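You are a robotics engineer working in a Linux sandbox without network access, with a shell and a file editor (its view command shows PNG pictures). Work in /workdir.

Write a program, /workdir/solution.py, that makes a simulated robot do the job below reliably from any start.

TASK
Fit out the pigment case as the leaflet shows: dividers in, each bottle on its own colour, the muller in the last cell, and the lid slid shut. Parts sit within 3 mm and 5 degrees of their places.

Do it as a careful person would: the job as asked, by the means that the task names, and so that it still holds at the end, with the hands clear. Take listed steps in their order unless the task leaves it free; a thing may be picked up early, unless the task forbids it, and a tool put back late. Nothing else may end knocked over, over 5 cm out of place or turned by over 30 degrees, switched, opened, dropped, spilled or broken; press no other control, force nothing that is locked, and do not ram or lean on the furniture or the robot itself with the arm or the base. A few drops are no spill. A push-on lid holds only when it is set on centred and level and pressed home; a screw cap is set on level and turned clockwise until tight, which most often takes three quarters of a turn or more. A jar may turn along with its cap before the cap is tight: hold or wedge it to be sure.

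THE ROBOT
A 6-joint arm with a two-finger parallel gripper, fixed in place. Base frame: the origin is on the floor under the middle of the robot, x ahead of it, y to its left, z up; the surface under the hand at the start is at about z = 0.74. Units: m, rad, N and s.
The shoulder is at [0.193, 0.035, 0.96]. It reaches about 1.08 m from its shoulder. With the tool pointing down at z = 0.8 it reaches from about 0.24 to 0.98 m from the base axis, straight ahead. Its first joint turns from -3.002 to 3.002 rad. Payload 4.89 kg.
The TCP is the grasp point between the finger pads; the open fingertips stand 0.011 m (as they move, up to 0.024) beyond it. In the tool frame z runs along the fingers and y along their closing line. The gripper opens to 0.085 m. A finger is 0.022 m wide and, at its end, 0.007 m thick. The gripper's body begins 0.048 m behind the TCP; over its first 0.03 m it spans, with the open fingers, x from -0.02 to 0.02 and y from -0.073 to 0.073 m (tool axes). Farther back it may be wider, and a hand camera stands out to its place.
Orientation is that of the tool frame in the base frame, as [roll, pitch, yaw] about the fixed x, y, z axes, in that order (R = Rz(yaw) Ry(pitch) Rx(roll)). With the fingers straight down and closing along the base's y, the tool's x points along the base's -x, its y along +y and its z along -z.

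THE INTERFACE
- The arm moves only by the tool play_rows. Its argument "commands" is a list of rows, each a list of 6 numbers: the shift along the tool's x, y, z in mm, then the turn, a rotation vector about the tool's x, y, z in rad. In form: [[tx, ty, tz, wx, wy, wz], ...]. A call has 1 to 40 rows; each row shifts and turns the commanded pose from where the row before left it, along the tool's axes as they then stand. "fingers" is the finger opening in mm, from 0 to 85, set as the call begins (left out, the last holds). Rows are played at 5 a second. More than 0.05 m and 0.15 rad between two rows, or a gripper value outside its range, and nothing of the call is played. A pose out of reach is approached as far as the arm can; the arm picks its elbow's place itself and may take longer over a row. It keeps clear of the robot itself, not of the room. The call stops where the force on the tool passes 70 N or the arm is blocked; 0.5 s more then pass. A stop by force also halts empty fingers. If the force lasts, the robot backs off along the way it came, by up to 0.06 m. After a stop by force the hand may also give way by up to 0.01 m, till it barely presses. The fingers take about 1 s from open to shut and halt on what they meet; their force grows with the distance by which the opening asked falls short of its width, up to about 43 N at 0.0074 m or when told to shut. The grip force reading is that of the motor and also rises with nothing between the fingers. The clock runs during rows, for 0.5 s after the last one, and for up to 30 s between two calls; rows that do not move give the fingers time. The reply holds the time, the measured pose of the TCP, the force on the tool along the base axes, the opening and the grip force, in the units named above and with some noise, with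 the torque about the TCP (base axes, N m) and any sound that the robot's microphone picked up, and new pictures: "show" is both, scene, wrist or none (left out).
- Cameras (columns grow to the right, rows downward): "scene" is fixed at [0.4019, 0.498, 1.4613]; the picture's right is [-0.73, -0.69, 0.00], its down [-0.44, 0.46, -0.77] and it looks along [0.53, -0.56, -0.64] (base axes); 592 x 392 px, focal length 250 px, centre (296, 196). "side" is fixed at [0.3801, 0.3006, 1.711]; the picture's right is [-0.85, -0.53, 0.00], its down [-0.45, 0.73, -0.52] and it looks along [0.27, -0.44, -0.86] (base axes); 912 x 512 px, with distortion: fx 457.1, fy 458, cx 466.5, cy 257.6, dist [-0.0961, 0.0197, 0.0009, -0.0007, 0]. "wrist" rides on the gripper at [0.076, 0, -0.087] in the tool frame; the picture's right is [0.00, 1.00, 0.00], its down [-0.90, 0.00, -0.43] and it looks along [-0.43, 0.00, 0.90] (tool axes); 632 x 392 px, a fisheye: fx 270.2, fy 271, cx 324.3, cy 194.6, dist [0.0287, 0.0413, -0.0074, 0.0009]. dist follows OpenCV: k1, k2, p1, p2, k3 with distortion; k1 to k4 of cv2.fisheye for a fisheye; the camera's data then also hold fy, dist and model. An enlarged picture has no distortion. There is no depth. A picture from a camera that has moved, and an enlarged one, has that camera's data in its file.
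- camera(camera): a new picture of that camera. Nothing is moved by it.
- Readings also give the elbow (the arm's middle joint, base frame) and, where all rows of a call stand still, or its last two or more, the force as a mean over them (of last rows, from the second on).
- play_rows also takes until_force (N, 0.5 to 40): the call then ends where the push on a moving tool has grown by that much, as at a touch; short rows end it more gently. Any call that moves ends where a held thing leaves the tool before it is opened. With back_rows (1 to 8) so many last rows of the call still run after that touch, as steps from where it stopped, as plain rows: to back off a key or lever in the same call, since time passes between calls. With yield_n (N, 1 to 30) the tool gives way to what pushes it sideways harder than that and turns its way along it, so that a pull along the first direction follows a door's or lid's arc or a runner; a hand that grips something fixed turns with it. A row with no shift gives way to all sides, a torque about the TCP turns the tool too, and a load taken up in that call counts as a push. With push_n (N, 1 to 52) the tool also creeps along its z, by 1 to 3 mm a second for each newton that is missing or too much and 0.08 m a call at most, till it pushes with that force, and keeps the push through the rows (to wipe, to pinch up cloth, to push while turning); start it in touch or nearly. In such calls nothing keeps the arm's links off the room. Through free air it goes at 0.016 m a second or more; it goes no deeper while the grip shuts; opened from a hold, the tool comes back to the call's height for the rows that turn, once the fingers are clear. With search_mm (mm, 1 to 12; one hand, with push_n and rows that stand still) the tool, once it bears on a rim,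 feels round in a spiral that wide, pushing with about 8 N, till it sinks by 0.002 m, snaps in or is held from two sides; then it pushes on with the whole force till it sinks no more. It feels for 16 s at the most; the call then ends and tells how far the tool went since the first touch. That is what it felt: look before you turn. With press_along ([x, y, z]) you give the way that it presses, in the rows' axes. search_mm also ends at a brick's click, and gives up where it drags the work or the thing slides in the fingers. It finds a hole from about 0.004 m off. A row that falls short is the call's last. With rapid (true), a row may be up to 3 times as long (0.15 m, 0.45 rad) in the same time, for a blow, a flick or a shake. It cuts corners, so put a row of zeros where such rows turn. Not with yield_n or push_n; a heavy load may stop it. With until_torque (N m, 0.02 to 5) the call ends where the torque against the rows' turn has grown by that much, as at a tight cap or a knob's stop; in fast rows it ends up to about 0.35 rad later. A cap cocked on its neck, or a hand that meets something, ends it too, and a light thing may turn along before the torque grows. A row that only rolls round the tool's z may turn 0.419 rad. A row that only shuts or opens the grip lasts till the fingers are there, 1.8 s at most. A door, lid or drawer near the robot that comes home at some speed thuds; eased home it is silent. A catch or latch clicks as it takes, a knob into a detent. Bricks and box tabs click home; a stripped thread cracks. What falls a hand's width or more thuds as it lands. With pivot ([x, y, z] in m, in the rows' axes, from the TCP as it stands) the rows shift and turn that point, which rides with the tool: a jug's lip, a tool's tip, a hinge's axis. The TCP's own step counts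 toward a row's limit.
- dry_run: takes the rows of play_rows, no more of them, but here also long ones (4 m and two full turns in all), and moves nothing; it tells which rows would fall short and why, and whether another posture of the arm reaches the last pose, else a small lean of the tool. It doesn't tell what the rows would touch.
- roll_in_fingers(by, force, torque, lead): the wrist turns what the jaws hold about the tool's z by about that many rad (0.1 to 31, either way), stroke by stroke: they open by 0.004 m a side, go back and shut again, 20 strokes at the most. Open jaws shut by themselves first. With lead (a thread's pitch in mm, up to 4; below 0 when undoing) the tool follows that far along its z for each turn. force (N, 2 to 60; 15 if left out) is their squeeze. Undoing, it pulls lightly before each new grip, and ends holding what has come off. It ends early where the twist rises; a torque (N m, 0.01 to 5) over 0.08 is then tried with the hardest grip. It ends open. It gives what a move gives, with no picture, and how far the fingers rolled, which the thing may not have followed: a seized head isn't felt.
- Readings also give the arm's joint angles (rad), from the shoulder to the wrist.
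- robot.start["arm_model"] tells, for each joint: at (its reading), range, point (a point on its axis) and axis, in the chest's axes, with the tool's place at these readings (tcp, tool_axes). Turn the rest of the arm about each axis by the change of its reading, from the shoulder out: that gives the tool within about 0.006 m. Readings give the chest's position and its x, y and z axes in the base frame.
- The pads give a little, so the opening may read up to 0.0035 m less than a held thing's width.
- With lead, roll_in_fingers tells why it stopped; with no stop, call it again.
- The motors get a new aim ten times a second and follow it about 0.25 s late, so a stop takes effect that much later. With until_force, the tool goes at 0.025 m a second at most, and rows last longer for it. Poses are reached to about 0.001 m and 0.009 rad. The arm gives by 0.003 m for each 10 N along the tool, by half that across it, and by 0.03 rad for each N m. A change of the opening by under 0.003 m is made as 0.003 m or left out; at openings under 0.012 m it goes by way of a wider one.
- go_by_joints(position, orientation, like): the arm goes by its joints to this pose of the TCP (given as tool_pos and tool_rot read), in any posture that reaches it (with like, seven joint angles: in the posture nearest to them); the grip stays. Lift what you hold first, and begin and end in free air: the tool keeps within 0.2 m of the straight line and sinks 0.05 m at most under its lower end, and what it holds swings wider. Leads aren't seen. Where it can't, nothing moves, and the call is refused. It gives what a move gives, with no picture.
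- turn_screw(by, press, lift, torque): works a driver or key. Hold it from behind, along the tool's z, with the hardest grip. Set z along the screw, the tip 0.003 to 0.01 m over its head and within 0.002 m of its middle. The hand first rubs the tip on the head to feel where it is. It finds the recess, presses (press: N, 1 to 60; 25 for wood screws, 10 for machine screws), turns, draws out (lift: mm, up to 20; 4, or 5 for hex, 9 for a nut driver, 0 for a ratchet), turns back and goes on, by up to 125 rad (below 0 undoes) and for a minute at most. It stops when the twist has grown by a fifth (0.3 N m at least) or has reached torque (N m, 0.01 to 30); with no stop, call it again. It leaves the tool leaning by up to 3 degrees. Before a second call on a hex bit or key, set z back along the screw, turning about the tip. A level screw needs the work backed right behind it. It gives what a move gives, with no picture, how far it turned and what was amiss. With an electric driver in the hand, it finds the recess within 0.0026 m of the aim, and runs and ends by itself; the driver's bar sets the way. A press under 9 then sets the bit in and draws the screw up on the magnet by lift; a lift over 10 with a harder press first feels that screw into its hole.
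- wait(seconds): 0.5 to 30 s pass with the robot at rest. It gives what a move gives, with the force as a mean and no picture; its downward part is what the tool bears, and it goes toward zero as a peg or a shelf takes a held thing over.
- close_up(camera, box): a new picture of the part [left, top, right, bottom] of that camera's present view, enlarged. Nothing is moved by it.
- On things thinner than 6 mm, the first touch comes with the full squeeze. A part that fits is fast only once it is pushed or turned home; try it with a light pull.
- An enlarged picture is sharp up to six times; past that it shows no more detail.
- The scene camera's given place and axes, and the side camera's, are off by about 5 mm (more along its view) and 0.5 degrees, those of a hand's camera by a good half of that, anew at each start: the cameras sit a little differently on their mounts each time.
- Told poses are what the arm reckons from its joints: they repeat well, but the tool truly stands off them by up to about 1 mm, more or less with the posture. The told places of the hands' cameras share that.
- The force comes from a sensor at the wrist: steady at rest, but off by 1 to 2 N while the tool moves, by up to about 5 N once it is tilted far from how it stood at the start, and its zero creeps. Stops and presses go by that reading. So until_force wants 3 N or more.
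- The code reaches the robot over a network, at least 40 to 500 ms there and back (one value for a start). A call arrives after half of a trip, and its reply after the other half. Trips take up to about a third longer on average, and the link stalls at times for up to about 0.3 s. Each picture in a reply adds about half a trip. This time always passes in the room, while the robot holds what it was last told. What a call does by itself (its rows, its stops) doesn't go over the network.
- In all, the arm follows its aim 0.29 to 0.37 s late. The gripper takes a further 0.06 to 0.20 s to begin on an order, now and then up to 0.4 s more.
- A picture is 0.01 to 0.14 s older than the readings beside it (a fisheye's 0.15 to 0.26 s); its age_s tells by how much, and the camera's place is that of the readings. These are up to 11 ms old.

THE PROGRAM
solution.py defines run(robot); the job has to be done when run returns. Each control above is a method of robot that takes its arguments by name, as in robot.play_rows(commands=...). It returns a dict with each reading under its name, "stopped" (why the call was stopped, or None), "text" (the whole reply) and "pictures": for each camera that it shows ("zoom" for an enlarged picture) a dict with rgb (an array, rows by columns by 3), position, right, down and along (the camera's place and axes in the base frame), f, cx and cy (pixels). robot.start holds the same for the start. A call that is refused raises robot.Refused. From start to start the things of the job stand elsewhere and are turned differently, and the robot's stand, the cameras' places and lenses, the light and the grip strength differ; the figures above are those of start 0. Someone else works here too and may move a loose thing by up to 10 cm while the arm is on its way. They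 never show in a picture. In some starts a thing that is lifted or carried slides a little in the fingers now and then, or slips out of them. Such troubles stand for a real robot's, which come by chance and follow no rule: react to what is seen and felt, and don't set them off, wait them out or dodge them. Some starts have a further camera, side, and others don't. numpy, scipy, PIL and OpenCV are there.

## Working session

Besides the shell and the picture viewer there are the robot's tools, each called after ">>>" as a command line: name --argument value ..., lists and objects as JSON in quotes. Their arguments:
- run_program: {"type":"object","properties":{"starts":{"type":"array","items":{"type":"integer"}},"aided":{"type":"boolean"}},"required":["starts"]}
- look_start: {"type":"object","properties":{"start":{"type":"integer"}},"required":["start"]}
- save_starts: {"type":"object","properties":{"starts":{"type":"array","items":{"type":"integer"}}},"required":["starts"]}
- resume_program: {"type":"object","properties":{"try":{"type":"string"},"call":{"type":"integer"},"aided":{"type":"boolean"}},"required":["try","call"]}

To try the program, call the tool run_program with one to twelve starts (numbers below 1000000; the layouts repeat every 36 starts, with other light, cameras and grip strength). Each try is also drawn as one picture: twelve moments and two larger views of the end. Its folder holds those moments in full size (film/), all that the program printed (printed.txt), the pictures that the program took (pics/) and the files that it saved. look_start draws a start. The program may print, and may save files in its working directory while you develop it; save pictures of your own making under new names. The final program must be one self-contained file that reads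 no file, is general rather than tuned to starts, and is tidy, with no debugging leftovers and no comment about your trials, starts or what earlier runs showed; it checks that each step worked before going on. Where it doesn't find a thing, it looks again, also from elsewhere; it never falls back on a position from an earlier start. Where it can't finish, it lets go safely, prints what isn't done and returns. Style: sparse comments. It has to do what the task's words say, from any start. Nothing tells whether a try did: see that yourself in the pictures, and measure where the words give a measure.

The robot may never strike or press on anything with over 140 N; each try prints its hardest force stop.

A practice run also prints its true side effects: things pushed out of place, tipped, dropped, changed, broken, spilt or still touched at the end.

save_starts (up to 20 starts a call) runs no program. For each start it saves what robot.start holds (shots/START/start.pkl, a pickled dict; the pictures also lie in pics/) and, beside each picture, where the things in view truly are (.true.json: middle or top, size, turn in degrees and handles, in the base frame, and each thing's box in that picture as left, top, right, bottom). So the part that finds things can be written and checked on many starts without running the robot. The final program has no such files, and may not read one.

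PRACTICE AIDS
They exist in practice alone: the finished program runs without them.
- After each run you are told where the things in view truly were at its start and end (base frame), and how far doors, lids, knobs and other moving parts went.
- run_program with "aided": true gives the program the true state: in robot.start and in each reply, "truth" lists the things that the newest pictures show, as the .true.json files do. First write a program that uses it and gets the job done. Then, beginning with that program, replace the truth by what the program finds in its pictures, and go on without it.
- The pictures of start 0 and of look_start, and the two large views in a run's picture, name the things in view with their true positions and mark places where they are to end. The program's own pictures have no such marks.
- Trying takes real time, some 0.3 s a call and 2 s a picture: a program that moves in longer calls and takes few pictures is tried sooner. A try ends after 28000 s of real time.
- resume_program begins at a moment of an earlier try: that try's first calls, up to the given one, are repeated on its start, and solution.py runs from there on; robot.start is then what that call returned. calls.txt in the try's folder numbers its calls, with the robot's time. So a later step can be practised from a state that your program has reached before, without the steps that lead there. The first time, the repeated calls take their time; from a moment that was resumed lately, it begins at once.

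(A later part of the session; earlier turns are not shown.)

```bash
cd /workdir && wc -l src/*.py dev/*.py && cat src/a_geom.py src/b_view.py
```

```text
  140 src/a_geom.py
  225 src/b_view.py
  132 src/c_shapes.py
  124 src/d_arm.py
  175 src/e_bench.py
  128 src/f_find.py
   96 src/g_plan.py
  187 src/h_job.py
   84 dev/base.py
   40 dev/cal0.py
   38 dev/cal1.py
   29 dev/cal2.py
   42 dev/e1.py
   14 dev/e2.py
   33 dev/e3.py
   22 dev/e4.py
   32 dev/e5.py
    9 dev/ed.py
   34 dev/full.py
   30 dev/hooks.py
   43 dev/kin.py
   24 dev/lib.py
   15 dev/mont.py
   25 dev/t1.py
    9 dev/t2.py
   34 dev/t3.py
   27 dev/t4.py
   10 dev/t5.py
   32 dev/t6.py
   25 dev/t7.py
   40 dev/t8.py
 1898 total
"""Fits out the pigment case: dividers, bottles, muller, lid.

Poses are 4 x 4 matrices in the base frame. The case's own frame has its origin in the middle of
its floor, x toward the lid's mouth, y toward the leaflet and z up.
"""
import itertools
from functools import lru_cache
from typing import NamedTuple

import cv2
import numpy as np
from scipy.optimize import least_squares
from scipy.spatial import cKDTree
from scipy.spatial.transform import Rotation

MM = 0.001
DEG = np.pi / 180
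X, Y, Z = np.eye(3)

TABLE_HEIGHT = 0.74

# The kit, in the case's frame.
TABLE, BOARD, SILL, RIM = -0.020, -0.008, 0.0565, 0.068
INNER, OUTER = np.array([0.1035, 0.0505]), np.array([0.1145, 0.0615])
PITCH, DOT = 0.053, 0.017
CELLS = {name: np.array([(i % 4 - 1.5) * PITCH, (0.5 - i // 4) * PITCH, 0]) for i, name in enumerate(
    ["ultramarine", "malachite", "yellow ochre", "cinnabar",
     "vine black", "chalk white", "violet earth", "muller"])}
PAINT = {"ultramarine": (40, 55, 135), "malachite": (55, 120, 95), "yellow ochre": (175, 145, 65),
         "cinnabar": (155, 55, 55), "vine black": (55, 57, 60), "chalk white": (175, 178, 180),
         "violet earth": (105, 70, 130)}
FLOOR_PAINT, RIM_PAINT = (160, 145, 115), (95, 80, 75)


class Trouble(Exception):
    """A step did not work."""


def shift(x=0.0, y=0.0, z=0.0):
    pose = np.eye(4)
    pose[:3, 3] = x, y, z
    return pose


def turn(vector):
    pose = np.eye(4)
    pose[:3, :3] = cv2.Rodrigues(np.asarray(vector, float))[0]
    return pose


def nudge(six):
    return shift(*six[:3]) @ turn(six[3:])


def rotvec(pose):
    return Rotation.from_matrix(pose[:3, :3]).as_rotvec()


def six_of(pose):
    return np.r_[pose[:3, 3], rotvec(pose)]


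def inv(pose):
    out = np.eye(4)
    out[:3, :3] = pose[:3, :3].T
    out[:3, 3] = -pose[:3, :3].T @ pose[:3, 3]
    return out


def apply(pose, points):
    return np.asarray(points) @ pose[:3, :3].T + pose[:3, 3]


def placed(pose, position):
    out = pose.copy()
    out[:3, 3] = position
    return out


def leant(pose, rotation):
    """The pose turned about its own origin, by a rotation in the base's axes."""
    return placed(rotation @ pose, pose[:3, 3])


def norm(v):
    return np.linalg.norm(v, axis=-1)


def unit(v):
    return v / (norm(v)[..., None] + 1e-12)


def wrap(angle):
    return (angle + np.pi) % (2 * np.pi) - np.pi


def swing(a, b):
    """The shortest turn that takes the direction a to b."""
    axis = np.cross(a, b)
    return turn(unit(axis) * np.arctan2(norm(axis), a @ b))


def down(yaw):
    """The tool pointing straight down, with its camera on the side given by yaw."""
    return turn(Z * yaw) @ np.diag([1.0, -1, -1, 1])


def box(x, y, z, pose=np.eye(4)):
    """A box from its spans: the pose of its middle and its half sizes."""
    spans = np.array([x, y, z], float)
    return pose @ shift(*spans.mean(1)), np.abs(spans[:, 1] - spans[:, 0]) / 2


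def corners(block):
    return apply(block[0], np.array(list(itertools.product((-1, 1), repeat=3))) * block[1])


def distance(block, points):
    out = np.abs(apply(inv(block[0]), points)) - block[1]
    return norm(np.maximum(out, 0)) + np.minimum(out.max(-1), 0)


def fingertip(gap):
    """How far the fingertips stand beyond the TCP."""
    return np.sqrt(0.057 ** 2 - (gap / 2 - 0.006) ** 2) - 0.033


def hand_boxes(gap):
    """Fingers, links and body in the tool's frame; the camera comes last."""
    t, h = fingertip(gap), gap / 2
    half = [(0.011, (h, h + 0.0072), (t - 0.038, t)),
            (0.0075, (h + 0.007, h + 0.0138), (t - 0.04, t - 0.006)),
            (0.0138, (h, h + 0.015), (t - 0.06, t - 0.038)),
            (0.0138, (h + 0.013, h + 0.034), (t - 0.06, t - 0.045)),
            (0.02, (h, h / 2 + 0.05), (-0.055, t - 0.056))]
    boxes = [box((-x, x), np.multiply(y, side), z) for x, y, z in half for side in (-1, 1)]
    return boxes + [box((-0.02, 0.02), (-0.073, 0.073), (-0.1, -0.048)),
                    box((-0.038, 0.038), (-0.038, 0.038), (-0.2, -0.078)),
                    box((-0.055, -0.03), (-0.025, 0.025), (-0.11, -0.056)),
                    box((0.06, 0.1), (-0.018, 0.018), (-0.118, -0.08))]


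class View:
    """A picture of the hand's camera, with the place it was taken from."""

    def __init__(self, picture, tool, gap, mount, lean):
        self.rgb = picture["rgb"].astype(np.float32)
        self.tone = np.log(cv2.GaussianBlur(self.rgb, (0, 0), 1.0) + 20)
        self.focal = np.array([picture["f"], picture.get("fy", picture["f"])])
        self.centre = np.array([picture["cx"], picture["cy"]]) - 0.5
        self.fisheye = picture["dist"] if picture.get("model") == "fisheye" else None
        axes = np.array([picture["right"], picture["down"], picture["along"]]).T
        self.told = shift(*picture["position"]) @ turn(Rotation.from_matrix(axes).as_rotvec())
        self.pose = leant(self.told, lean) @ mount
        self.tool = tool
        self.free = np.ones(self.rgb.shape[:2], np.uint8)
        for block in hand_boxes(gap)[:11]:
            self.hide(apply(tool, corners((block[0], block[1] + 0.7 * MM))))

    @property
    def eye(self):
        return self.pose[:3, 3]

    def project(self, points):
        q = apply(inv(self.pose), points)
        if self.fisheye is None:
            return self.centre + self.focal * q[..., :2] / np.maximum(q[..., 2:], MM)
        angle = np.arctan2(norm(q[..., :2]), q[..., 2])
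        bent = angle * np.polyval([*self.fisheye[::-1], 1], angle ** 2)
        return self.centre + self.focal * unit(q[..., :2]) * bent[..., None]

    def hide(self, points):
        hull = cv2.convexHull(np.clip(self.project(points), -3e4, 3e4).round().astype(np.int32))
        cv2.fillConvexPoly(self.free, hull, 0)

    def shows(self, pixels):
        return sample(self.free, pixels, cv2.INTER_NEAREST, cv2.BORDER_CONSTANT) > 0

    def plan_view(self, frame, xs, ys):
        """The picture laid out on the plane z = 0 of a frame, and where that is seen."""
        gx, gy = np.meshgrid(xs, ys)
        pixels = self.project(apply(frame, np.dstack([gx, gy, 0 * gx])))
        return sample(cv2.GaussianBlur(self.rgb, (0, 0), 0.8), pixels), self.shows(pixels)

    def edges(self, points, tangents, reach):
        """For points on a model's edges: the normal of the sight plane through each, how far off
        the picture's edge lies along that normal, and how strong it is (NaN where hidden)."""
        normals = unit(np.cross(points - self.eye, tangents))
        pixel = np.median(norm(points - self.eye)) / self.focal[0]
        step = max(pixel / 2, reach / 40)
        count = int(reach / step) + 4
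        offsets = np.arange(-count, count + 1) * step
        line = points[:, None] + normals[:, None] * offsets[:, None]
        pixels = self.project(line)
        along = unit(self.project(points + tangents * MM) - pixels[:, count])[:, None]
        tone = np.mean([sample(self.tone, pixels + along * k) for k in (-2.5, 0, 2.5)], 0)
        slope = norm(tone[:, 4:] - tone[:, :-4])
        peak = np.zeros_like(slope, bool)
        peak[:, 1:-1] = (slope[:, 1:-1] >= slope[:, :-2]) & (slope[:, 1:-1] > slope[:, 2:])
        worth = peak * slope / (slope + 0.12) * np.exp(-0.5 * (offsets[2:-2] / (1.2 * reach)) ** 2)
        rows, best = np.arange(len(points)), np.clip(worth.argmax(1), 1, slope.shape[1] - 2)
        before, top, after = (slope[rows, best + k] for k in (-1, 0, 1))
        fine = np.clip(0.5 * (after - before) / (2 * top - before - after + 1e-9), -0.5, 0.5)
        seen = self.shows(pixels[:, [0, count, -1]]).all(1)
        return normals, offsets[best + 2] + fine * step, np.where(seen, top * peak[rows, best], np.nan)


def sample(image, pixels, how=cv2.INTER_LINEAR, border=cv2.BORDER_REPLICATE):
    flat = pixels.reshape(-1, pixels.shape[-2], 2).astype(np.float32)
    return cv2.remap(image, flat, None, how, borderMode=border).reshape(pixels.shape[:-1] + image.shape[2:])


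def fit(outline, pose, views, spread, reaches):
    """Draws a model onto the edges in the views.

    outline(eye) gives points and tangents of the edges seen from eye, in the model's frame, and
    spread how far the pose may be off (m, rad). Returns the pose and the share of edges found.
    """
    prior, stiffness, share = pose, np.diag(1 / np.square(spread)), 0.0
    for reach in reaches:
        rows, misses, strengths = [], [], []
        pixel = max(norm(view.eye - pose[:3, 3]) / view.focal[0] for view in views)
        for view in views:
            points, tangents = outline(apply(inv(pose), view.eye))
            if len(points):
                normals, miss, strength = view.edges(apply(pose, points), tangents @ pose[:3, :3].T, reach * MM)
                normals, seen = normals @ pose[:3, :3], ~np.isnan(strength)
                rows += list(np.hstack([normals, np.cross(points, normals)])[seen])
                misses += list(miss[seen])
                strengths += list(strength[seen])
        if len(rows) < 12:
            return pose, 0.0
        rows, misses = np.array(rows), np.array(misses)
        trust = np.clip((np.array(strengths) - 0.02) / 0.04, 0, 1)
        step, off = np.zeros(6), six_of(inv(prior) @ pose)
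        for scale in np.array([1, 0.5, 0.3, 0.2, 0.2, 0.2]) * reach * MM:
            weight = trust / (1 + ((misses - rows @ step) / scale) ** 2) ** 2 / (2 * scale) ** 2
            step = np.linalg.solve((rows.T * weight) @ rows + stiffness, (rows.T * weight) @ misses - stiffness @ off)
        pose = pose @ nudge(step)
        share = float(np.mean(trust * (np.abs(misses - rows @ step) < max(0.6 * MM, 0.8 * pixel))))
    return pose, share


def refit(shape, pose, views, spread, reaches):
    """A fit about the shape's middle, with the spread given in the base's axes."""
    frame = shift(*apply(pose, shape.middle))
    inner = inv(frame) @ pose

    def outline(eye):
        points, tangents = shape.outline(apply(inv(inner), eye))
        return apply(inner, points), tangents @ inner[:3, :3].T

    frame, share = fit(outline, frame, views, spread, reaches)
    return frame @ inner, share


def line(a, b, step=3 * MM):
    a, b = np.array(a, float), np.array(b, float)
    count = max(2, int(norm(b - a) / step))
    along = (np.arange(count)[:, None] + 0.5) / count
    return a + (b - a) * along, np.tile(unit(b - a), (count, 1))


def circle(centre, radius, count):
    angle = np.arange(count) * 2 * np.pi / count
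    cos, sin = np.cos(angle), np.sin(angle)
    return centre + radius * np.c_[cos, sin, 0 * cos], np.c_[-sin, cos, 0 * cos]


def rectangle(x, y, z, step=3 * MM):
    ring = [(x[0], y[0], z), (x[1], y[0], z), (x[1], y[1], z), (x[0], y[1], z)]
    return joined([line(ring[i - 1], ring[i], step) for i in range(4)])


def joined(parts):
    return tuple(np.concatenate(column) for column in zip(*parts))


def seen_in_case(points, eye):
    at_rim = points + (eye - points) * ((RIM - points[:, 2]) / (eye[2] - points[:, 2]))[:, None]
    return (np.abs(at_rim[:, :2]) < INNER - 3 * MM).all(1)


def rim_outline(eye):
    parts = []
    for (x, y), end in ((OUTER, OUTER[0]), (INNER, INNER[0])):
        parts += [line((-x, -y, RIM), (end, -y, RIM)), line((-x, y, RIM), (end, y, RIM)),
                  line((-x, -y, RIM), (-x, y, RIM))]
    return joined(parts)


def case_outline(eye):
    points, tangents = joined([circle(CELLS[name], DOT, 40) for name in PAINT])
    seen = seen_in_case(points, eye)
    return joined([(points[seen], tangents[seen]), rim_outline(eye)])


def case_likeness(view, pose):
    """How well the colours in a view agree with an empty case at this pose."""
    points, colours = [], []
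    for name, cell in CELLS.items():
        points += [*circle(cell, 0.009, 6)[0], cell * X, cell - X * np.sign(cell[0]) * PITCH / 2]
        colours += [PAINT.get(name, FLOOR_PAINT)] * 6 + [FLOOR_PAINT] * 2
    seen = seen_in_case(np.array(points), apply(inv(pose), view.eye))
    x, y = (INNER + OUTER) / 2
    rim = rectangle((-x, x), (-y, y), RIM - 3 * MM, 0.025)[0]
    pixels = view.project(apply(pose, np.r_[np.array(points)[seen], rim]))
    shown = view.shows(pixels)
    if shown[:seen.sum()].sum() < 20:
        return 0.0
    want = np.log(np.r_[np.array(colours)[seen], [RIM_PAINT] * len(rim)][shown] + 20.0)
    got = sample(view.tone, pixels)[shown]
    want, got = (a - 0.6 * a.mean(1, keepdims=True) for a in (want, got))
    return float(unit((want - want.mean(0)).ravel()) @ unit((got - got.mean(0)).ravel()))


def chroma(rgb):
    tone = np.log(np.asarray(rgb, np.float32) + 8)
    return tone - tone.mean(-1, keepdims=True)


def spot_case(view, height):
    """The case's rough pose from its coloured dots, or None."""
    xs, ys = (view.eye[i] + np.arange(-0.6, 0.6, 0.003) for i in (0, 1))
    flat, seen = view.plan_view(shift(z=height), xs, ys)
    tint = chroma(flat) - chroma(np.median(flat[seen], 0))
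    spots = []
    for name in ("ultramarine", "malachite", "yellow ochre", "cinnabar", "violet earth"):
        want = chroma(PAINT[name])
        mask = seen & (unit(tint) @ unit(want) > 0.88) & (tint @ want > 0.55 * want @ want)
        _, _, stats, middles = cv2.connectedComponentsWithStats(mask.astype(np.uint8))
        spots += [(name, np.r_[np.array([xs[0], ys[0]]) + middle * 0.003, height])
                  for middle, area in zip(middles, stats[:, 4]) if 30 < area < 200]
    best, score = None, 0.7
    for (name_a, a), (name_b, b) in itertools.combinations(spots, 2):
        apart = CELLS[name_b] - CELLS[name_a]
        if name_a != name_b and abs(norm(b - a) - norm(apart)) < 0.012:
            yaw = np.arctan2(*(b - a)[1::-1]) - np.arctan2(*apart[1::-1])
            pose = shift(*(a + b) / 2) @ turn(Z * yaw) @ shift(*-(CELLS[name_a] + apart / 2))
            likeness = case_likeness(view, pose)
            if likeness > score:
                best, score = pose, likeness
    return best


def calibrate(views, case):
    """From views of the empty case: the camera's true seat, the hand's lean and the case's pose."""
    sightings = []
    for view in views:
        pose, share = fit(case_outline, case, [view], [0.01] * 3 + [0.02] * 3, (9, 5, 2.5, 1.2, 1.2))
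        if share > 0.6:
            sightings.append((view.tool, inv(view.tool) @ view.told, inv(view.pose) @ pose))
    if len(sightings) < len(views) - 1:
        raise Trouble("the case is not seen clearly")

    def unpack(x):
        return nudge(x[:6]), turn([*x[10:], 0]), case @ nudge(np.r_[x[6:9], 0, 0, x[9]])

    def errors(x):
        mount, lean, pose = unpack(x)
        each = [six_of(inv(pose) @ leant(tool, lean) @ camera @ mount @ seen) / [0.3, 0.3, 0.4, 2, 2, 1]
                for tool, camera, seen in sightings]
        return np.r_[np.ravel(each), x[:6] / [3, 3, 4, 6, 6, 6], x[8] / 4, x[10:] / 5] / MM

    return unpack(least_squares(errors, np.zeros(12), loss="soft_l1", f_scale=2, x_scale=MM).x)
```

```bash
cd /workdir && cat src/c_shapes.py src/d_arm.py
```

```text
class Grasp(NamedTuple):
    """Where the tool stands in a part's frame, how wide the part is there, and how little that is liked."""
    pose: np.ndarray
    width: float
    cost: float


def pinch(tip, tilt, width, cost, yaw=0, roll=0, depth=0.0):
    """A grasp from above, tilted about the closing line, with the fingertips depth beyond a point."""
    pose = shift(*tip) @ turn(X * roll * DEG) @ down(yaw * DEG) @ turn(Y * tilt * DEG)
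    return Grasp(pose @ shift(z=depth - fingertip(width)), width, cost)


def by_neck(tilt, cost, aside=0.0, depth=0.0):
    """A grasp on a cork or handle, with the pads just above a bottle's collar."""
    height = 0.039 + 0.011 * np.sin(abs(tilt) * DEG) + depth * abs(np.cos(tilt * DEG))
    return pinch((aside, 0, height), tilt, 0.022, cost, depth=depth)


class Turned:
    """A solid of revolution: the origin in the middle of its foot, z along its axis."""
    turns = np.array([turn(Z * angle * DEG) for angle in range(0, 360, 15)])
    middle, size = Z * 0.026, 0.035
    rests = [[turn(Z * yaw * DEG) @ turn(Y * tilt * DEG) for yaw in range(0, 360, 20 if tilt % 180 else 360)]
             for tilt in (0, 22, 90, 112, 55, 140, 180)]

    def __init__(self, profile, seams, waist, cork):
        self.radius, self.height = np.array(profile, float).T * MM
        self.seams = seams
        self.slope = unit(np.c_[np.diff(self.height), -np.diff(self.radius)])
        self.skin = np.concatenate([circle(Z * h, r, 16)[0] for r, h in zip(self.radius, self.height) if r])
        self.patches = {"own": self.skin[self.skin[:, 2] < cork - 5 * MM], "wood": self.skin[self.skin[:, 2] >= cork]}
        self.grasps = [by_neck(tilt, abs(tilt) / 12 + 150 * abs(x), x) for tilt in range(-32, 33, 8) for x in (0, -0.004, 0.004)]
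        self.grasps += [by_neck(side * tilt, 6, depth=0.006) for tilt in range(40, 120, 10) for side in (-1, 1)]
        self.grasps += [pinch(Z * waist, side * tilt, 2 * self.width(waist), 4, depth=0.3 * self.width(waist))
                        for tilt in range(35, 120, 5) for side in (-1, 1)]

    def alike(self, pose):
        """The pose spun about its axis, beginning with its y level."""
        axis = pose[:3, 2]
        first = turn(Z * np.arctan2(axis[1], axis[0])) @ turn(Y * np.arctan2(norm(axis[:2]), axis[2]))
        return placed(first, pose[:3, 3]) @ self.turns

    def width(self, height):
        return np.interp(height, self.height + np.arange(len(self.height)) * 1e-9, self.radius, 0, 0)

    def distance(self, points):
        flat, profile = np.c_[norm(points[:, :2]), points[:, 2]], np.c_[self.radius, self.height]
        run, off = np.diff(profile, axis=0), flat[:, None] - profile[:-1]
        share = np.clip((off * run).sum(-1) / norm(run) ** 2, 0, 1)
        return norm(off - share[..., None] * run).min(1) * np.where(flat[:, 0] < self.width(flat[:, 1]), -1, 1)

    def unhidden(self, points, eye):
        ray = points[:, None] + unit(eye - points)[:, None] * np.arange(0.002, 0.05, 0.003)[:, None]
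        return (norm(ray[..., :2]) > self.width(ray[..., 2]) - 0.2 * MM).all(1)

    def outline(self, eye):
        away, bearing = np.hypot(*eye[:2]) + 1e-9, np.arctan2(eye[1], eye[0])
        lift = self.slope[:, 1] * (eye[2] - self.height[:-1]) - self.slope[:, 0] * self.radius[:-1]
        parts = []
        for i in range(1, len(self.radius) - 1):
            points, tangents = circle(Z * self.height[i], self.radius[i], int(self.radius[i] / 0.3 / MM))
            toward = points[:, :2] @ eye[:2] / self.radius[i]
            below, above = (self.slope[k, 0] * toward + lift[k] > 0 for k in (i - 1, i))
            keep = below | above if i in self.seams else below ^ above
            parts.append((points[keep], tangents[keep]))
            if abs(lift[i]) < self.slope[i, 0] * away and self.height[i + 1] - self.height[i] > 3 * MM:
                for side in (-1, 1):
                    limb = turn(Z * (bearing + side * np.arccos(-lift[i] / self.slope[i, 0] / away)))[:3, 0]
                    a, b = (limb * self.radius[k] + Z * self.height[k] for k in (i, i + 1))
                    parts.append(line(a, b, 2 * MM / max(norm(np.cross(unit(b - a), unit(eye - a))), 0.1)))
        points, tangents = joined(parts)
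        keep = self.unhidden(points, eye)
        return points[keep], tangents[keep]


class Sawn:
    """A wooden part of prisms, each given by its corners (x, z; counterclockwise) and its width in y."""

    def __init__(self, prisms, grasps, label=None):
        self.grasps, self.blocks = grasps, []
        edges = [(*label, Z, Z)] if label else []
        for polygon, width in prisms:
            ring, half = np.insert(np.array(polygon, float), 1, 0, 1) * MM, Y * width * MM / 2
            faces = unit(np.cross(np.roll(ring, -1, 0) - ring, -Y))
            self.blocks.append(box(*np.c_[ring.min(0) - half, ring.max(0) + half]))
            for i, point in enumerate(ring):
                edges.append((*line(point - half, point + half, min(3, width / 4) * MM), faces[i], faces[i - 1]))
                edges += [(*line(ring[i - 1] + side, point + side), faces[i - 1], side) for side in (-half, half)]
        self.points, self.tangents, *self.faces = joined([np.broadcast_arrays(*edge) for edge in edges])
        self.skin, self.middle = self.points[::3], self.blocks[0][0][:3, 3]
        self.size = norm(self.blocks[0][1])
        self.turns = [np.eye(4)] if label else [np.eye(4), turn(Z * np.pi)]
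        self.patches = {"own": label[0] if label else corners(self.blocks[0])}
        self.rests = [[turn(Z * (yaw + half) * DEG) @ turn(X * (0 if label else 90) * DEG) for yaw in range(0, 180, 4)]
                      for half in (0, 180)]

    def alike(self, pose):
        return [pose @ other for other in self.turns]

    def distance(self, points):
        return np.min([distance(block, points) for block in self.blocks], 0)

    def outline(self, eye):
        keep = np.any([((eye - self.points) * face).sum(1) > 0 for face in self.faces], 0)
        return self.points[keep], self.tangents[keep]


def divider(polygon, spots):
    """Held by its top edge; at the limit of the reach only the pads' corners nip it, from the side."""
    grasps = [pinch((x * MM, 0, 0.022), tilt, 0.005, cost + abs(tilt) / 10)
              for x, cost in spots for tilt in range(-55, 56, 5)]
    grasps += [pinch((spots[-1][0] * MM, 0, height), 35, 0.005, 10 + roll, roll=side * roll)
               for roll, height in ((5, 0.029), (10, 0.031), (14, 0.033), (19, 0.034)) for side in (-1, 1)]
    return Sawn([(polygon, 5)], grasps)


BOTTLE = Turned([(0, 0), (19.8, 0), (22, 3), (22, 26), (19, 29.5), (13, 34), (13, 38), (11, 38), (11.3, 51.3),
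                 (10.6, 52), (0, 52)], seams=(5, 7, 8), waist=0.016, cork=0.0379)
MULLER = Turned([(0, 0), (20.3, 0), (22, 4.8), (21.8, 12.3), (11, 26), (11.2, 50.3), (8.5, 52), (0, 52)],
                seams=(), waist=0.036, cork=np.inf)
LONG = divider([(-107, 34), (-107, 0), (107, 0), (107, 34)]
               + [(x + dx, z) for x in (53, 0, -53) for dx, z in ((3, 34), (3, 17), (-3, 17), (-3, 34))],
               [(-26, 0), (26, 0.5), (-80, 3)])
SHORT = divider([(-54, 0), (-3, 0), (-3, 17), (3, 17), (3, 0), (54, 0), (54, 34), (-54, 34)],
                [(-22, 0), (22, 0.5), (-43, 1)])
LID = Sawn([([(-111, -3), (111, -3), (111, 3), (-111, 3)], 108), ([(68, 3), (86, 3), (86, 23), (68, 23)], 40)],
           [pinch((0.077, 0, 0.0055 + 0.011 * np.sin(abs(tilt) * DEG)), tilt, 0.018, abs(tilt) / 10, yaw)
            for tilt in range(-40, 41, 5) for yaw in (-90, 90)],
           rectangle((-0.095, 0.055), (-0.0425, 0.0425), 0.003))


class Arm:
    """The robot's moves, in terms of tool poses."""

    def __init__(self, robot):
        self.robot = robot
        self.mount, self.lean = np.eye(4), np.eye(4)
        self.note(robot.start)
        self.aim = self.pose
        self.lens = View(robot.start["pictures"]["wrist"], self.pose, self.gap, self.mount, self.lean)
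        self.camera = inv(self.pose) @ self.lens.told
        model = robot.start["arm_model"]
        point, axis, tcp = (np.array(model[key]) for key in ("point", "axis", "tcp"))
        wrist = point[5] + axis[5] * ((tcp - point[5]) @ axis[5])
        self.base = point[0] + robot.start["chest position"]
        self.side = (point[5] - point[0]) @ axis[1]
        self.length = sum(norm(np.cross(point[j] - point[i], axis[1])) for i, j in ((1, 3), (3, 4)))
        self.link, self.hand = norm(wrist - point[5]), norm(tcp - wrist)

    def note(self, reply):
        self.reply = reply
        rotation = turn(Rotation.from_euler("xyz", reply["tool_rot"]).as_rotvec())
        self.pose = shift(*reply["tool_pos"]) @ self.lean @ rotation
        self.gap = reply["finger_gap"]
        self.force = np.array(reply.get("mean force", reply["contact_force"]))
        self.torque = np.array(reply["ft_torque"])

    def correct(self, mount, lean):
        self.aim = leant(self.aim, lean @ inv(self.lean))
        self.mount, self.lean = mount, lean
        self.note(self.reply)

    def posture(self, pose):
        """How far the arm is stretched, the last joint's angle, the arm's heading and its wrist's points."""
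        along = pose[:3, 2]
        wrist = pose[:3, 3] - self.hand * along - self.base
        heading = np.arctan2(wrist[1], wrist[0]) - np.arcsin(min(1, self.side / norm(wrist[:2])))
        across = np.array([-np.sin(heading), np.cos(heading), 0])
        link = unit(np.cross(along, across))
        joint = wrist - self.link * link
        roll = np.arctan2(link @ pose[:3, 1], -link @ pose[:3, 0])
        points = [wrist, wrist + 0.05 * along, joint, joint - 0.07 * across, joint - 0.14 * across]
        return norm(joint - self.side * across), roll, heading, self.base + points

    def reaches(self, pose, spare=4 * MM):
        stretch, roll, heading, _ = self.posture(pose)
        outward, sideways, up = turn(Z * heading)[:3, :3].T @ pose[:3, 2]
        return (0.22 < stretch < self.length - spare and abs(roll) < 2.85 and abs(sideways) < 0.93
                and np.arctan2(outward, -up) > -32 * DEG)

    def outward(self, point):
        return unit((point - self.base) * (X + Y))

    def between(self, start, goal):
        """The way between two poses, as a function of 0..1, that keeps the last joint in its range."""
        ends = []
        for pose in (start, goal):
            _, roll, heading, _ = self.posture(pose)
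            tilt = swing(-Z, pose[:3, 2])
            x = tilt[:3, :3].T @ pose[:3, 0]
            near = heading + np.pi - roll
            ends.append(np.r_[pose[:3, 3], rotvec(tilt), near + wrap(np.arctan2(x[1], x[0]) - near)])

        def at(share):
            state = ends[0] + (ends[1] - ends[0]) * share
            return nudge(state[:6]) @ down(state[6])

        change = ends[1] - ends[0]
        return at, norm(change[:3]), norm(change[3:6]) + abs(change[6])

    def steps(self, goals, pace):
        poses = [self.aim]
        for goal in goals:
            at, way, angle = self.between(poses[-1], goal)
            count = max(1, int(np.ceil(way / pace)), int(np.ceil(angle / 0.14)))
            sizes = [0.25, 0.6, *[1] * count, 0.6, 0.25] if way / count > 0.012 or angle > 0.2 else [1] * count
            poses += [at(share) for share in np.cumsum(sizes) / np.sum(sizes)]
        return poses

    def move(self, *goals, pace=0.04, gap=None, feel=None):
        """Goes through the poses. With feel (N) it ends at a touch, and tells whether it did."""
        poses = self.steps(goals, pace)
        rows = [(six_of(inv(a) @ b) * [1000, 1000, 1000, 1, 1, 1]).tolist()
                for a, b in itertools.pairwise(leant(pose, inv(self.lean)) for pose in poses)]
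        options = {} if gap is None else {"fingers": float(gap / MM)}
        if feel:
            options["until_force"] = feel
        for first in range(0, len(rows), 38):
            last = min(first + 38, len(rows))
            self.note(self.robot.play_rows(commands=rows[first:last] + [[0] * 6] * 2, **options))
            stopped = self.reply["stopped"]
            if feel and stopped and "as was asked" in stopped:
                way = unit(poses[last][:3, 3] - poses[first][:3, 3])
                nearest = min(poses[first:last + 1], key=lambda pose: norm(pose[:3, 3] - self.pose[:3, 3]))
                self.aim = shift(*way * (way @ (self.pose[:3, 3] - nearest[:3, 3]))) @ nearest
                return True
            if stopped or "out of reach" in self.reply["text"]:
                self.aim = self.pose
                raise Trouble(stopped or "a move fell short")
            self.aim = poses[last]
        if not feel:
            self.aim = self.aim @ nudge(0.25 * six_of(inv(self.aim) @ self.pose))
        return False

    def grip(self, gap):
        self.note(self.robot.play_rows(commands=[[0] * 6] * 4, fingers=float(gap / MM)))

    def rest(self):
        self.note(self.robot.wait(seconds=0.5))

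    def picture(self, point=None, half=0.0):
        """The hand camera's whole view, or an enlarged one that spans half around a point."""
        if point is None:
            picture = self.robot.camera(camera="wrist")["pictures"]["wrist"]
        else:
            self.lens.pose = self.pose @ self.camera
            size = np.array(self.lens.rgb.shape[1::-1])
            radius = min(np.arctan(half / norm(point - self.lens.eye)) * self.lens.focal[0], size[1] / 2)
            middle = np.clip(self.lens.project(point), 20, size - 20)
            reach = np.minimum(radius, np.minimum(middle, size - middle))
            frame = np.r_[middle - reach, middle + reach].astype(int).tolist()
            picture = self.robot.close_up(camera="wrist", box=frame)["pictures"]["zoom"]
        return View(picture, self.pose, self.gap, self.mount, self.lean)
```

```bash
cd /workdir && cat src/e_bench.py src/f_find.py
```

```text
RACKS = {"long": shift(0, -0.145, -0.005), "near": shift(0.345, -0.02, -0.005),
         "middle": shift(0.345, 0.03, -0.005), "far": shift(0.345, 0.08, -0.005)}
LID_REST = shift(0.29, -0.12, 0.003)
WORK_BOARD = box((-0.37, 0.43), (-0.19, 0.11), (TABLE, BOARD))
LEAFLET = box((-0.182, 0.242), (-0.003, 0.15), (0, 0.305), shift(0, 0.124, TABLE) @ turn(-X * 28 * DEG))
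WALLS = [box((0.67, 2), (-2, 2), (-1, 2)), box((-2, 2), (0.34, 2), (-1, 2))]
NOTHING = np.zeros((0, 3))


def low_fixtures():
    """The table, the board, the case and the racks, in the case's frame."""
    (ix, iy), (ox, oy) = INNER, OUTER
    blocks = [box((-2, 2), (-2, 2), (-1, TABLE)), WORK_BOARD, box((-0.124, 0.124), (-0.071, 0.071), (BOARD, 0)),
              box((-ox, ox), (iy, oy), (0, RIM)), box((-ox, ox), (-oy, -iy), (0, RIM)),
              box((-ox, -ix), (-oy, oy), (0, RIM)), box((ix, ox), (-oy, oy), (0, SILL))]
    for name, rack in RACKS.items():
        half = 0.076 if name == "long" else 0.04
        blocks.append(box((-half, half), (-0.0115, 0.0115), (-0.003, 0.01), rack))
    return blocks


def wire(block, step):
    ends = corners(block)
    return np.concatenate([ends] + [line(ends[a], ends[b], step)[0]
                                    for a in range(8) for b in range(a) if a ^ b in (1, 2, 4)])


@lru_cache(maxsize=None)
def hand_points(gap_mm):
    return np.concatenate([wire(block, 0.005 if i < 4 else 0.018) for i, block in enumerate(hand_boxes(gap_mm * MM))])


def rack_outline(name):
    half = 0.07 if name == "long" else 0.035
    points, tangents = joined([line((-half, y, 0.01), (half, y, 0.01), 2 * MM) for y in (-0.0111, -0.0031, 0.0031, 0.0111)])
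    return lambda eye: (apply(RACKS[name], points), tangents)


class Seat(NamedTuple):
    """In the case's frame: a pose for a part, the shift that takes it just clear, and edges to aim by."""
    pose: np.ndarray
    out: np.ndarray = Z * 0.014
    outline: object = None


class Part:
    """A loose part. Its pose is None while it is held or lost; last is where it was last known."""

    def __init__(self, name, shape, paint, home, racks=()):
        self.name, self.shape, self.paint, self.home = name, shape, paint, home
        self.racks = [Seat(RACKS[rack], outline=rack_outline(rack)) for rack in racks]
        self.pose = self.last = None

    @property
    def middle(self):
        return apply(self.pose, self.shape.middle)


class Bench:
    """What stands on the table, and free ways over it."""

    def __init__(self, arm, case):
        self.arm, self.case = arm, case
        self.fixtures = low_fixtures()
        self.parts = []
        self.cast, self.table_tint = np.zeros(2), np.zeros(2)

    def room(self, points, ignore=None, most=0.03):
        """The least distance from the points to anything, up to most."""
        local = apply(inv(self.case), points)
        gaps = [distance(block, local) for block in (LEAFLET, *WALLS)]
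        low = local[:, 2] < RIM + 0.02 + most
        if low.any():
            gaps += [distance(block, local[low]) for block in self.fixtures]
            for part in self.parts:
                if part.pose is not None and part is not ignore:
                    near = points[low & (norm(points - part.middle) < part.shape.size + most)]
                    gaps += [part.shape.distance(apply(inv(part.pose), near))] if len(near) else []
        return min(most, *map(np.min, gaps))

    def clearance(self, pose, gap, ignore=None, load=NOTHING):
        """The least room that the wrist, the hand and its load have."""
        hand = apply(pose, np.r_[hand_points(round(gap / MM)), load])
        return min(self.room(self.arm.posture(pose)[3], ignore, 0.11) - 0.075, self.room(hand, ignore))

    def is_free(self, part, pose):
        middle = apply(pose, part.shape.middle)
        return all(other is part or other.pose is None or norm(middle - other.middle) > 0.03 for other in self.parts)

    def clear_of(self, seat, pose):
        return shift(*self.case[:3, :3] @ seat.out) @ pose

    def rested(self, shape, pose, way=Z):
        """The pose moved along a way till the shape lies on the board or the table."""
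        points = apply(inv(self.case) @ pose, shape.skin)
        over_board = distance(WORK_BOARD, points * [1, 1, 0] + Z * (BOARD - MM)) < 0
        return shift(*way / way[2] * (np.where(over_board, BOARD, TABLE) - points[:, 2]).max()) @ pose

    def overhead(self, pose, load=NOTHING, rise=0.0):
        """A reachable pose above this one, with the hand and its load higher than the case."""
        lowest = apply(pose, np.r_[hand_points(round(self.arm.gap / MM)), load])[:, 2].min()
        pose = shift(z=max(0, self.case[2, 3] + RIM + 0.02 + rise - lowest)) @ pose
        for _ in range(40):
            if self.arm.posture(pose)[0] < self.arm.length - 6 * MM:
                break
            pose = shift(*-0.004 * self.arm.outward(pose[:3, 3])) @ pose
        return pose

    def travel(self, goal, load=NOTHING, gap=None):
        """Up, across and down to the goal; load holds points of what is carried, in the tool's frame."""
        arm = self.arm
        for rise, inward in itertools.product((0, 0.04, 0.1, 0.18), (0, 0.03, 0.08, 0.15)):
            first, last = self.overhead(arm.aim, load, rise), self.overhead(goal, load, rise)
            halfway = self.overhead(arm.between(first, last)[0](0.5), load, rise)
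            stops = [first, shift(*-inward * arm.outward(halfway[:3, 3])) @ halfway, last] if inward else [first, last]
            way = [arm.between(a, b)[0](share) for a, b in itertools.pairwise(stops) for share in np.arange(1, 13) / 12]
            width = max(arm.gap, gap or 0)
            need = min(0.012, self.clearance(first, width, load=load) - 2 * MM)
            if all(arm.posture(pose)[0] < arm.length - 2 * MM and self.clearance(pose, width, load=load) > need
                   for pose in way):
                stops = [b for a, b in itertools.pairwise([arm.aim, *stops, goal]) if not np.allclose(a, b)]
                arm.move(*stops or [goal], pace=0.03 if len(load) else 0.045, gap=gap)
                return
        raise Trouble("no free way for the hand")

    def face(self, point, away, slant=15, yaw=0):
        """Brings the camera over a point, slanted and turned as far as reach and room need."""
        arm, out = self.arm, self.arm.outward(point)
        hinge = np.cross(out, Z) * DEG
        for angle, spin in itertools.product(range(slant, 70, 5), (yaw, yaw + 50, yaw - 50)):
            pose = down(np.arctan2(-out[1], -out[0]) + spin * DEG)
            pose = turn(hinge * max(0, angle - 20 * np.cos(spin * DEG))) @ pose
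            pose = placed(pose, point + away * turn(hinge * angle)[:3, 2] - pose[:3, :3] @ arm.camera[:3, 3])
            if arm.reaches(pose, 0.01) and self.clearance(pose, 0.05) > 0.025:
                self.travel(pose, gap=0.03)
                return
        raise Trouble("a place cannot be looked at")


def find_case(arm):
    """Looks for the case, sets the camera right on it, and returns the bench."""
    height = TABLE_HEIGHT - TABLE
    heading = np.arctan2(*arm.outward(arm.pose[:3, 3])[1::-1])
    headings = sorted((-0.9, -0.25, 0.25, 0.75), key=lambda angle: abs(angle - heading)) + [-1.45, 1.35]
    for radius, angle in itertools.product((0.6, 0.48), headings):
        lookout = shift(*arm.base[:2], height + 0.38) @ turn(Z * angle) @ shift(radius) @ down(np.pi)
        arm.move(placed(arm.aim, [*arm.aim[:2, 3], lookout[2, 3]]), lookout, gap=0.085)
        view = arm.picture()
        case = spot_case(view, height)
        if case is None:
            continue
        bench = Bench(arm, case)
        bench.face(case[:3, 3], 0.3, 10)
        view = arm.picture(apply(case, Z * 0.03), 0.16)
        nearer = spot_case(view, height)
        if nearer is None:
            continue
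        bench.case, _ = fit(case_outline, nearer, [view], [0.01, 0.01, 0.002, 1e-6, 1e-6, 0.05], (8, 4, 2))
        views = [view]
        for x, y, yaw, tilt in ((0.07, -0.02, -90, 0), (-0.07, -0.02, -90, 0), (-0.12, -0.03, -170, 20),
                                (0, -0.05, -190, -20), (0, -0.12, -90, 15), (0.12, -0.03, -10, 20),
                                (0, 0.0, 10, -20)):
            pose = bench.case @ down(yaw * DEG) @ turn(-Y * tilt * DEG)
            pose = placed(pose, apply(bench.case, [x, y, 0.25]) - pose[:3, :3] @ arm.camera[:3, 3])
            bench.travel(bench.overhead(pose), gap=0.085)
            views.append(arm.picture(apply(bench.case, Z * 0.04), 0.14))
        try:
            mount, lean, bench.case = calibrate(views, bench.case)
        except Trouble:
            continue
        arm.correct(mount, lean)
        return bench
    raise Trouble("the case is not found")


# Logarithms of red and of blue over green, in white light.
PIGMENTS = {"ultramarine": (-0.13, 0.6), "malachite": (-0.48, -0.28), "yellow ochre": (0.24, -0.9),
            "cinnabar": (0.75, -0.2), "violet earth": (0.31, 0.47)}
MATERIALS = {"grey": (0, 0), "board": (0.07, -0.125), "wood": (0.17, -0.285), "walnut": (0.24, -0.145)}


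def tint_of(rgb):
    tone = np.log(rgb + 8)
    return tone[..., ::2] - tone[..., 1:2]


def learn_light(bench, view):
    """Takes the colour cast from the board, and the table's tint from the strip in front of it."""
    xs = np.arange(-0.35, 0.1, 0.005)
    tints = []
    for ys, height in ((np.arange(-0.18, -0.1, 0.005), BOARD), (np.arange(-0.3, -0.21, 0.005), TABLE)):
        flat, seen = view.plan_view(bench.case @ shift(z=height), xs, ys)
        tints.append(np.median(tint_of(flat[seen]), 0))
    bench.cast = tints[0] - MATERIALS["board"]
    bench.table_tint = tints[1] - bench.cast


class Chart:
    """A view laid out flat over the table and sorted by material."""
    STEP, LEVEL = 1.5 * MM, 0.01

    def __init__(self, bench, view, centre, half):
        self.bench, self.view = bench, view
        self.frame = bench.case @ shift(*apply(inv(bench.case), centre)[:2] - half, self.LEVEL)
        span = np.arange(0, 2 * half, self.STEP)
        flat, seen = view.plan_view(self.frame, span, span)
        self.seen = seen.astype(np.float32)
        self.open = np.zeros_like(self.seen)
        self.paint(self.open, self.pixels(apply(bench.case, rectangle((-0.53, 0.62), (-0.45, 0.32), TABLE)[0])), 1)
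        for block in (LEAFLET, box(*np.c_[-OUTER, OUTER], (BOARD, RIM))):
            self.paint(self.open, self.pixels(apply(bench.case, np.maximum(wire(block, 0.01), (-1, -1, TABLE)))), 0)
        known = [*MATERIALS.items(), ("table", bench.table_tint)]
        known += [(name, np.multiply(tint, depth)) for name, tint in PIGMENTS.items() for depth in (0.55, 1, 1.6)]
        tint = cv2.GaussianBlur(tint_of(flat), (0, 0), 0.7) - bench.cast
        nearest = cKDTree([value for _, value in known]).query(tint)[1]
        names = np.array([name for name, _ in known])
        self.layers = {name: (names == name)[nearest] * self.seen for name in set(names)}
        light, ground = np.log(flat + 8).mean(-1), self.layers["board"] + self.layers["table"]
        light -= cv2.blur(light * ground, (71, 71)) / (cv2.blur(ground, (71, 71)) + 1e-4)
        for name, low, high in (("chalk white", 0.2, 9), ("vine black", -9, -0.15), ("muller", -0.5, 0.55)):
            self.layers[name] = self.layers["grey"] * np.clip(1 + np.minimum(light - low, high - light) / 0.3, 0, 1)
        self.outside = {name: layer * self.open for name, layer in self.layers.items()}

    def pixels(self, points):
        points, eye = apply(inv(self.frame), points), apply(inv(self.frame), self.view.eye)
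        return (eye + (points - eye) * eye[2] / np.maximum(eye[2] - points[..., 2:], 0.02))[..., :2] / self.STEP

    @staticmethod
    def paint(image, pixels, value):
        cv2.fillConvexPoly(image, cv2.convexHull((pixels * 8).round().astype(np.int32)), value, shift=3)

    def seeds(self, part):
        """Points where the part's colour gathers."""
        layer = self.outside[part.paint]
        worth = cv2.GaussianBlur(layer, (0, 0), 8) - 0.8 * cv2.blur(layer, (61, 61))
        for _ in range(4):
            _, best, _, where = cv2.minMaxLoc(worth)
            if best > 0.12:
                yield apply(self.frame, np.r_[where, 0] * self.STEP)
            cv2.circle(worth, where, 26, 0, -1)

    def match(self, part, pose, play=14):
        """Slides the part over the table to where its colours agree best: the agreement and the pose."""
        patches = [(part.paint if name == "own" else name, apply(pose, points))
                   for name, points in part.shape.patches.items() if len(points)]
        patches.sort(key=lambda patch: -norm(patch[1].mean(0) - self.view.eye))
        drawn = [self.pixels(points) for _, points in patches]
        low, high = (np.concatenate(drawn).min(0) - 4).astype(int), (np.concatenate(drawn).max(0) + 5).astype(int)
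        labels = np.zeros((high - low)[::-1], np.uint8)
        for i, pixels in enumerate(drawn):
            self.paint(labels, pixels - low, i + 1)

        def total(layer, mask):
            crop = cv2.warpAffine(layer, np.c_[np.eye(2), play - low], tuple(high - low + 2 * play))
            return cv2.matchTemplate(crop, mask.astype(np.float32), cv2.TM_CCORR)

        def share(layer, mask):
            return total(layer, mask) / np.maximum(total(self.seen, mask), 0.7 * mask.sum() + 1)

        ring = (cv2.dilate(labels, np.ones((5, 5))) > 0) & (labels == 0)
        weights = np.sqrt(np.bincount(labels.ravel(), minlength=len(patches) + 1)[1:])
        score = sum(weight * share(self.layers[name], labels == i + 1) for i, ((name, _), weight)
                    in enumerate(zip(patches, weights))) / weights.sum() - share(self.outside[part.paint], ring)
        _, best, _, where = cv2.minMaxLoc(score)
        return best, shift(*self.frame[:3, :2] @ np.subtract(where, play) * self.STEP) @ pose

    def guesses(self, part):
        """Poses at which the colours suggest the part, with their scores, the best first."""
        shape, bench = part.shape, self.bench
        trials = [self.match(part, bench.case @ seat.pose, 6) for seat in part.racks]
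        for seed, (rank, family) in itertools.product(self.seeds(part), enumerate(shape.rests)):
            poses = [bench.rested(shape, placed(bench.case @ rest, seed) @ shift(*-shape.middle), self.view.eye - seed)
                     for rest in family]
            best = sorted((self.match(part, pose) for pose in poses), key=lambda trial: -trial[0])[:2]
            trials += [(score - 0.025 * rank, pose) for score, pose in best
                       if bench.room(apply(pose, shape.skin) + Z * 0.004, part) > -0.004]
        return sorted((trial for trial in trials if trial[0] > 0.3 and bench.is_free(part, trial[1])),
                      key=lambda trial: -trial[0])

    def confirm(self, part, pose):
        """How sure it is that the part is near this pose (1 or more will do), and its exact pose."""
        shape, views, angle = part.shape, [self.view], 0.006 / part.shape.size
        height = pose[2, 3]
        pose, edges = refit(shape, pose, views, [0.004, 0.004, 0.001] + [angle] * 3, (5, 3, 2, 1.2, 1.2))
        if pose[2, 2] > np.cos(8 * DEG):
            pose = placed(swing(pose[:3, 2], Z) @ pose, [*pose[:2, 3], height])
            pose, edges = refit(shape, pose, views, [0.004, 0.004, 0.0005, 1e-5, 1e-5, angle], (3, 2, 1.2))
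        colour = self.match(part, pose, 1)[0]
        self.note = (round(colour, 2), round(edges, 2))
        return (colour + edges) / 1.15 * (min(colour, edges) > 0.35), pose

    def find(self, part):
        """The part's exact pose, or None."""
        trials = []
        for score, pose in self.guesses(part)[:8]:
            sure, pose = self.confirm(part, pose)
            if not (part.racks and pose[2, 2] > 0.9):
                sure, pose = self.confirm(part, self.bench.rested(part.shape, pose, self.view.eye - pose[:3, 3]))
            if sure >= 1:
                trials.append((sure + score, pose))
        return max(trials, key=lambda trial: trial[0], default=(0, None))[1]
```

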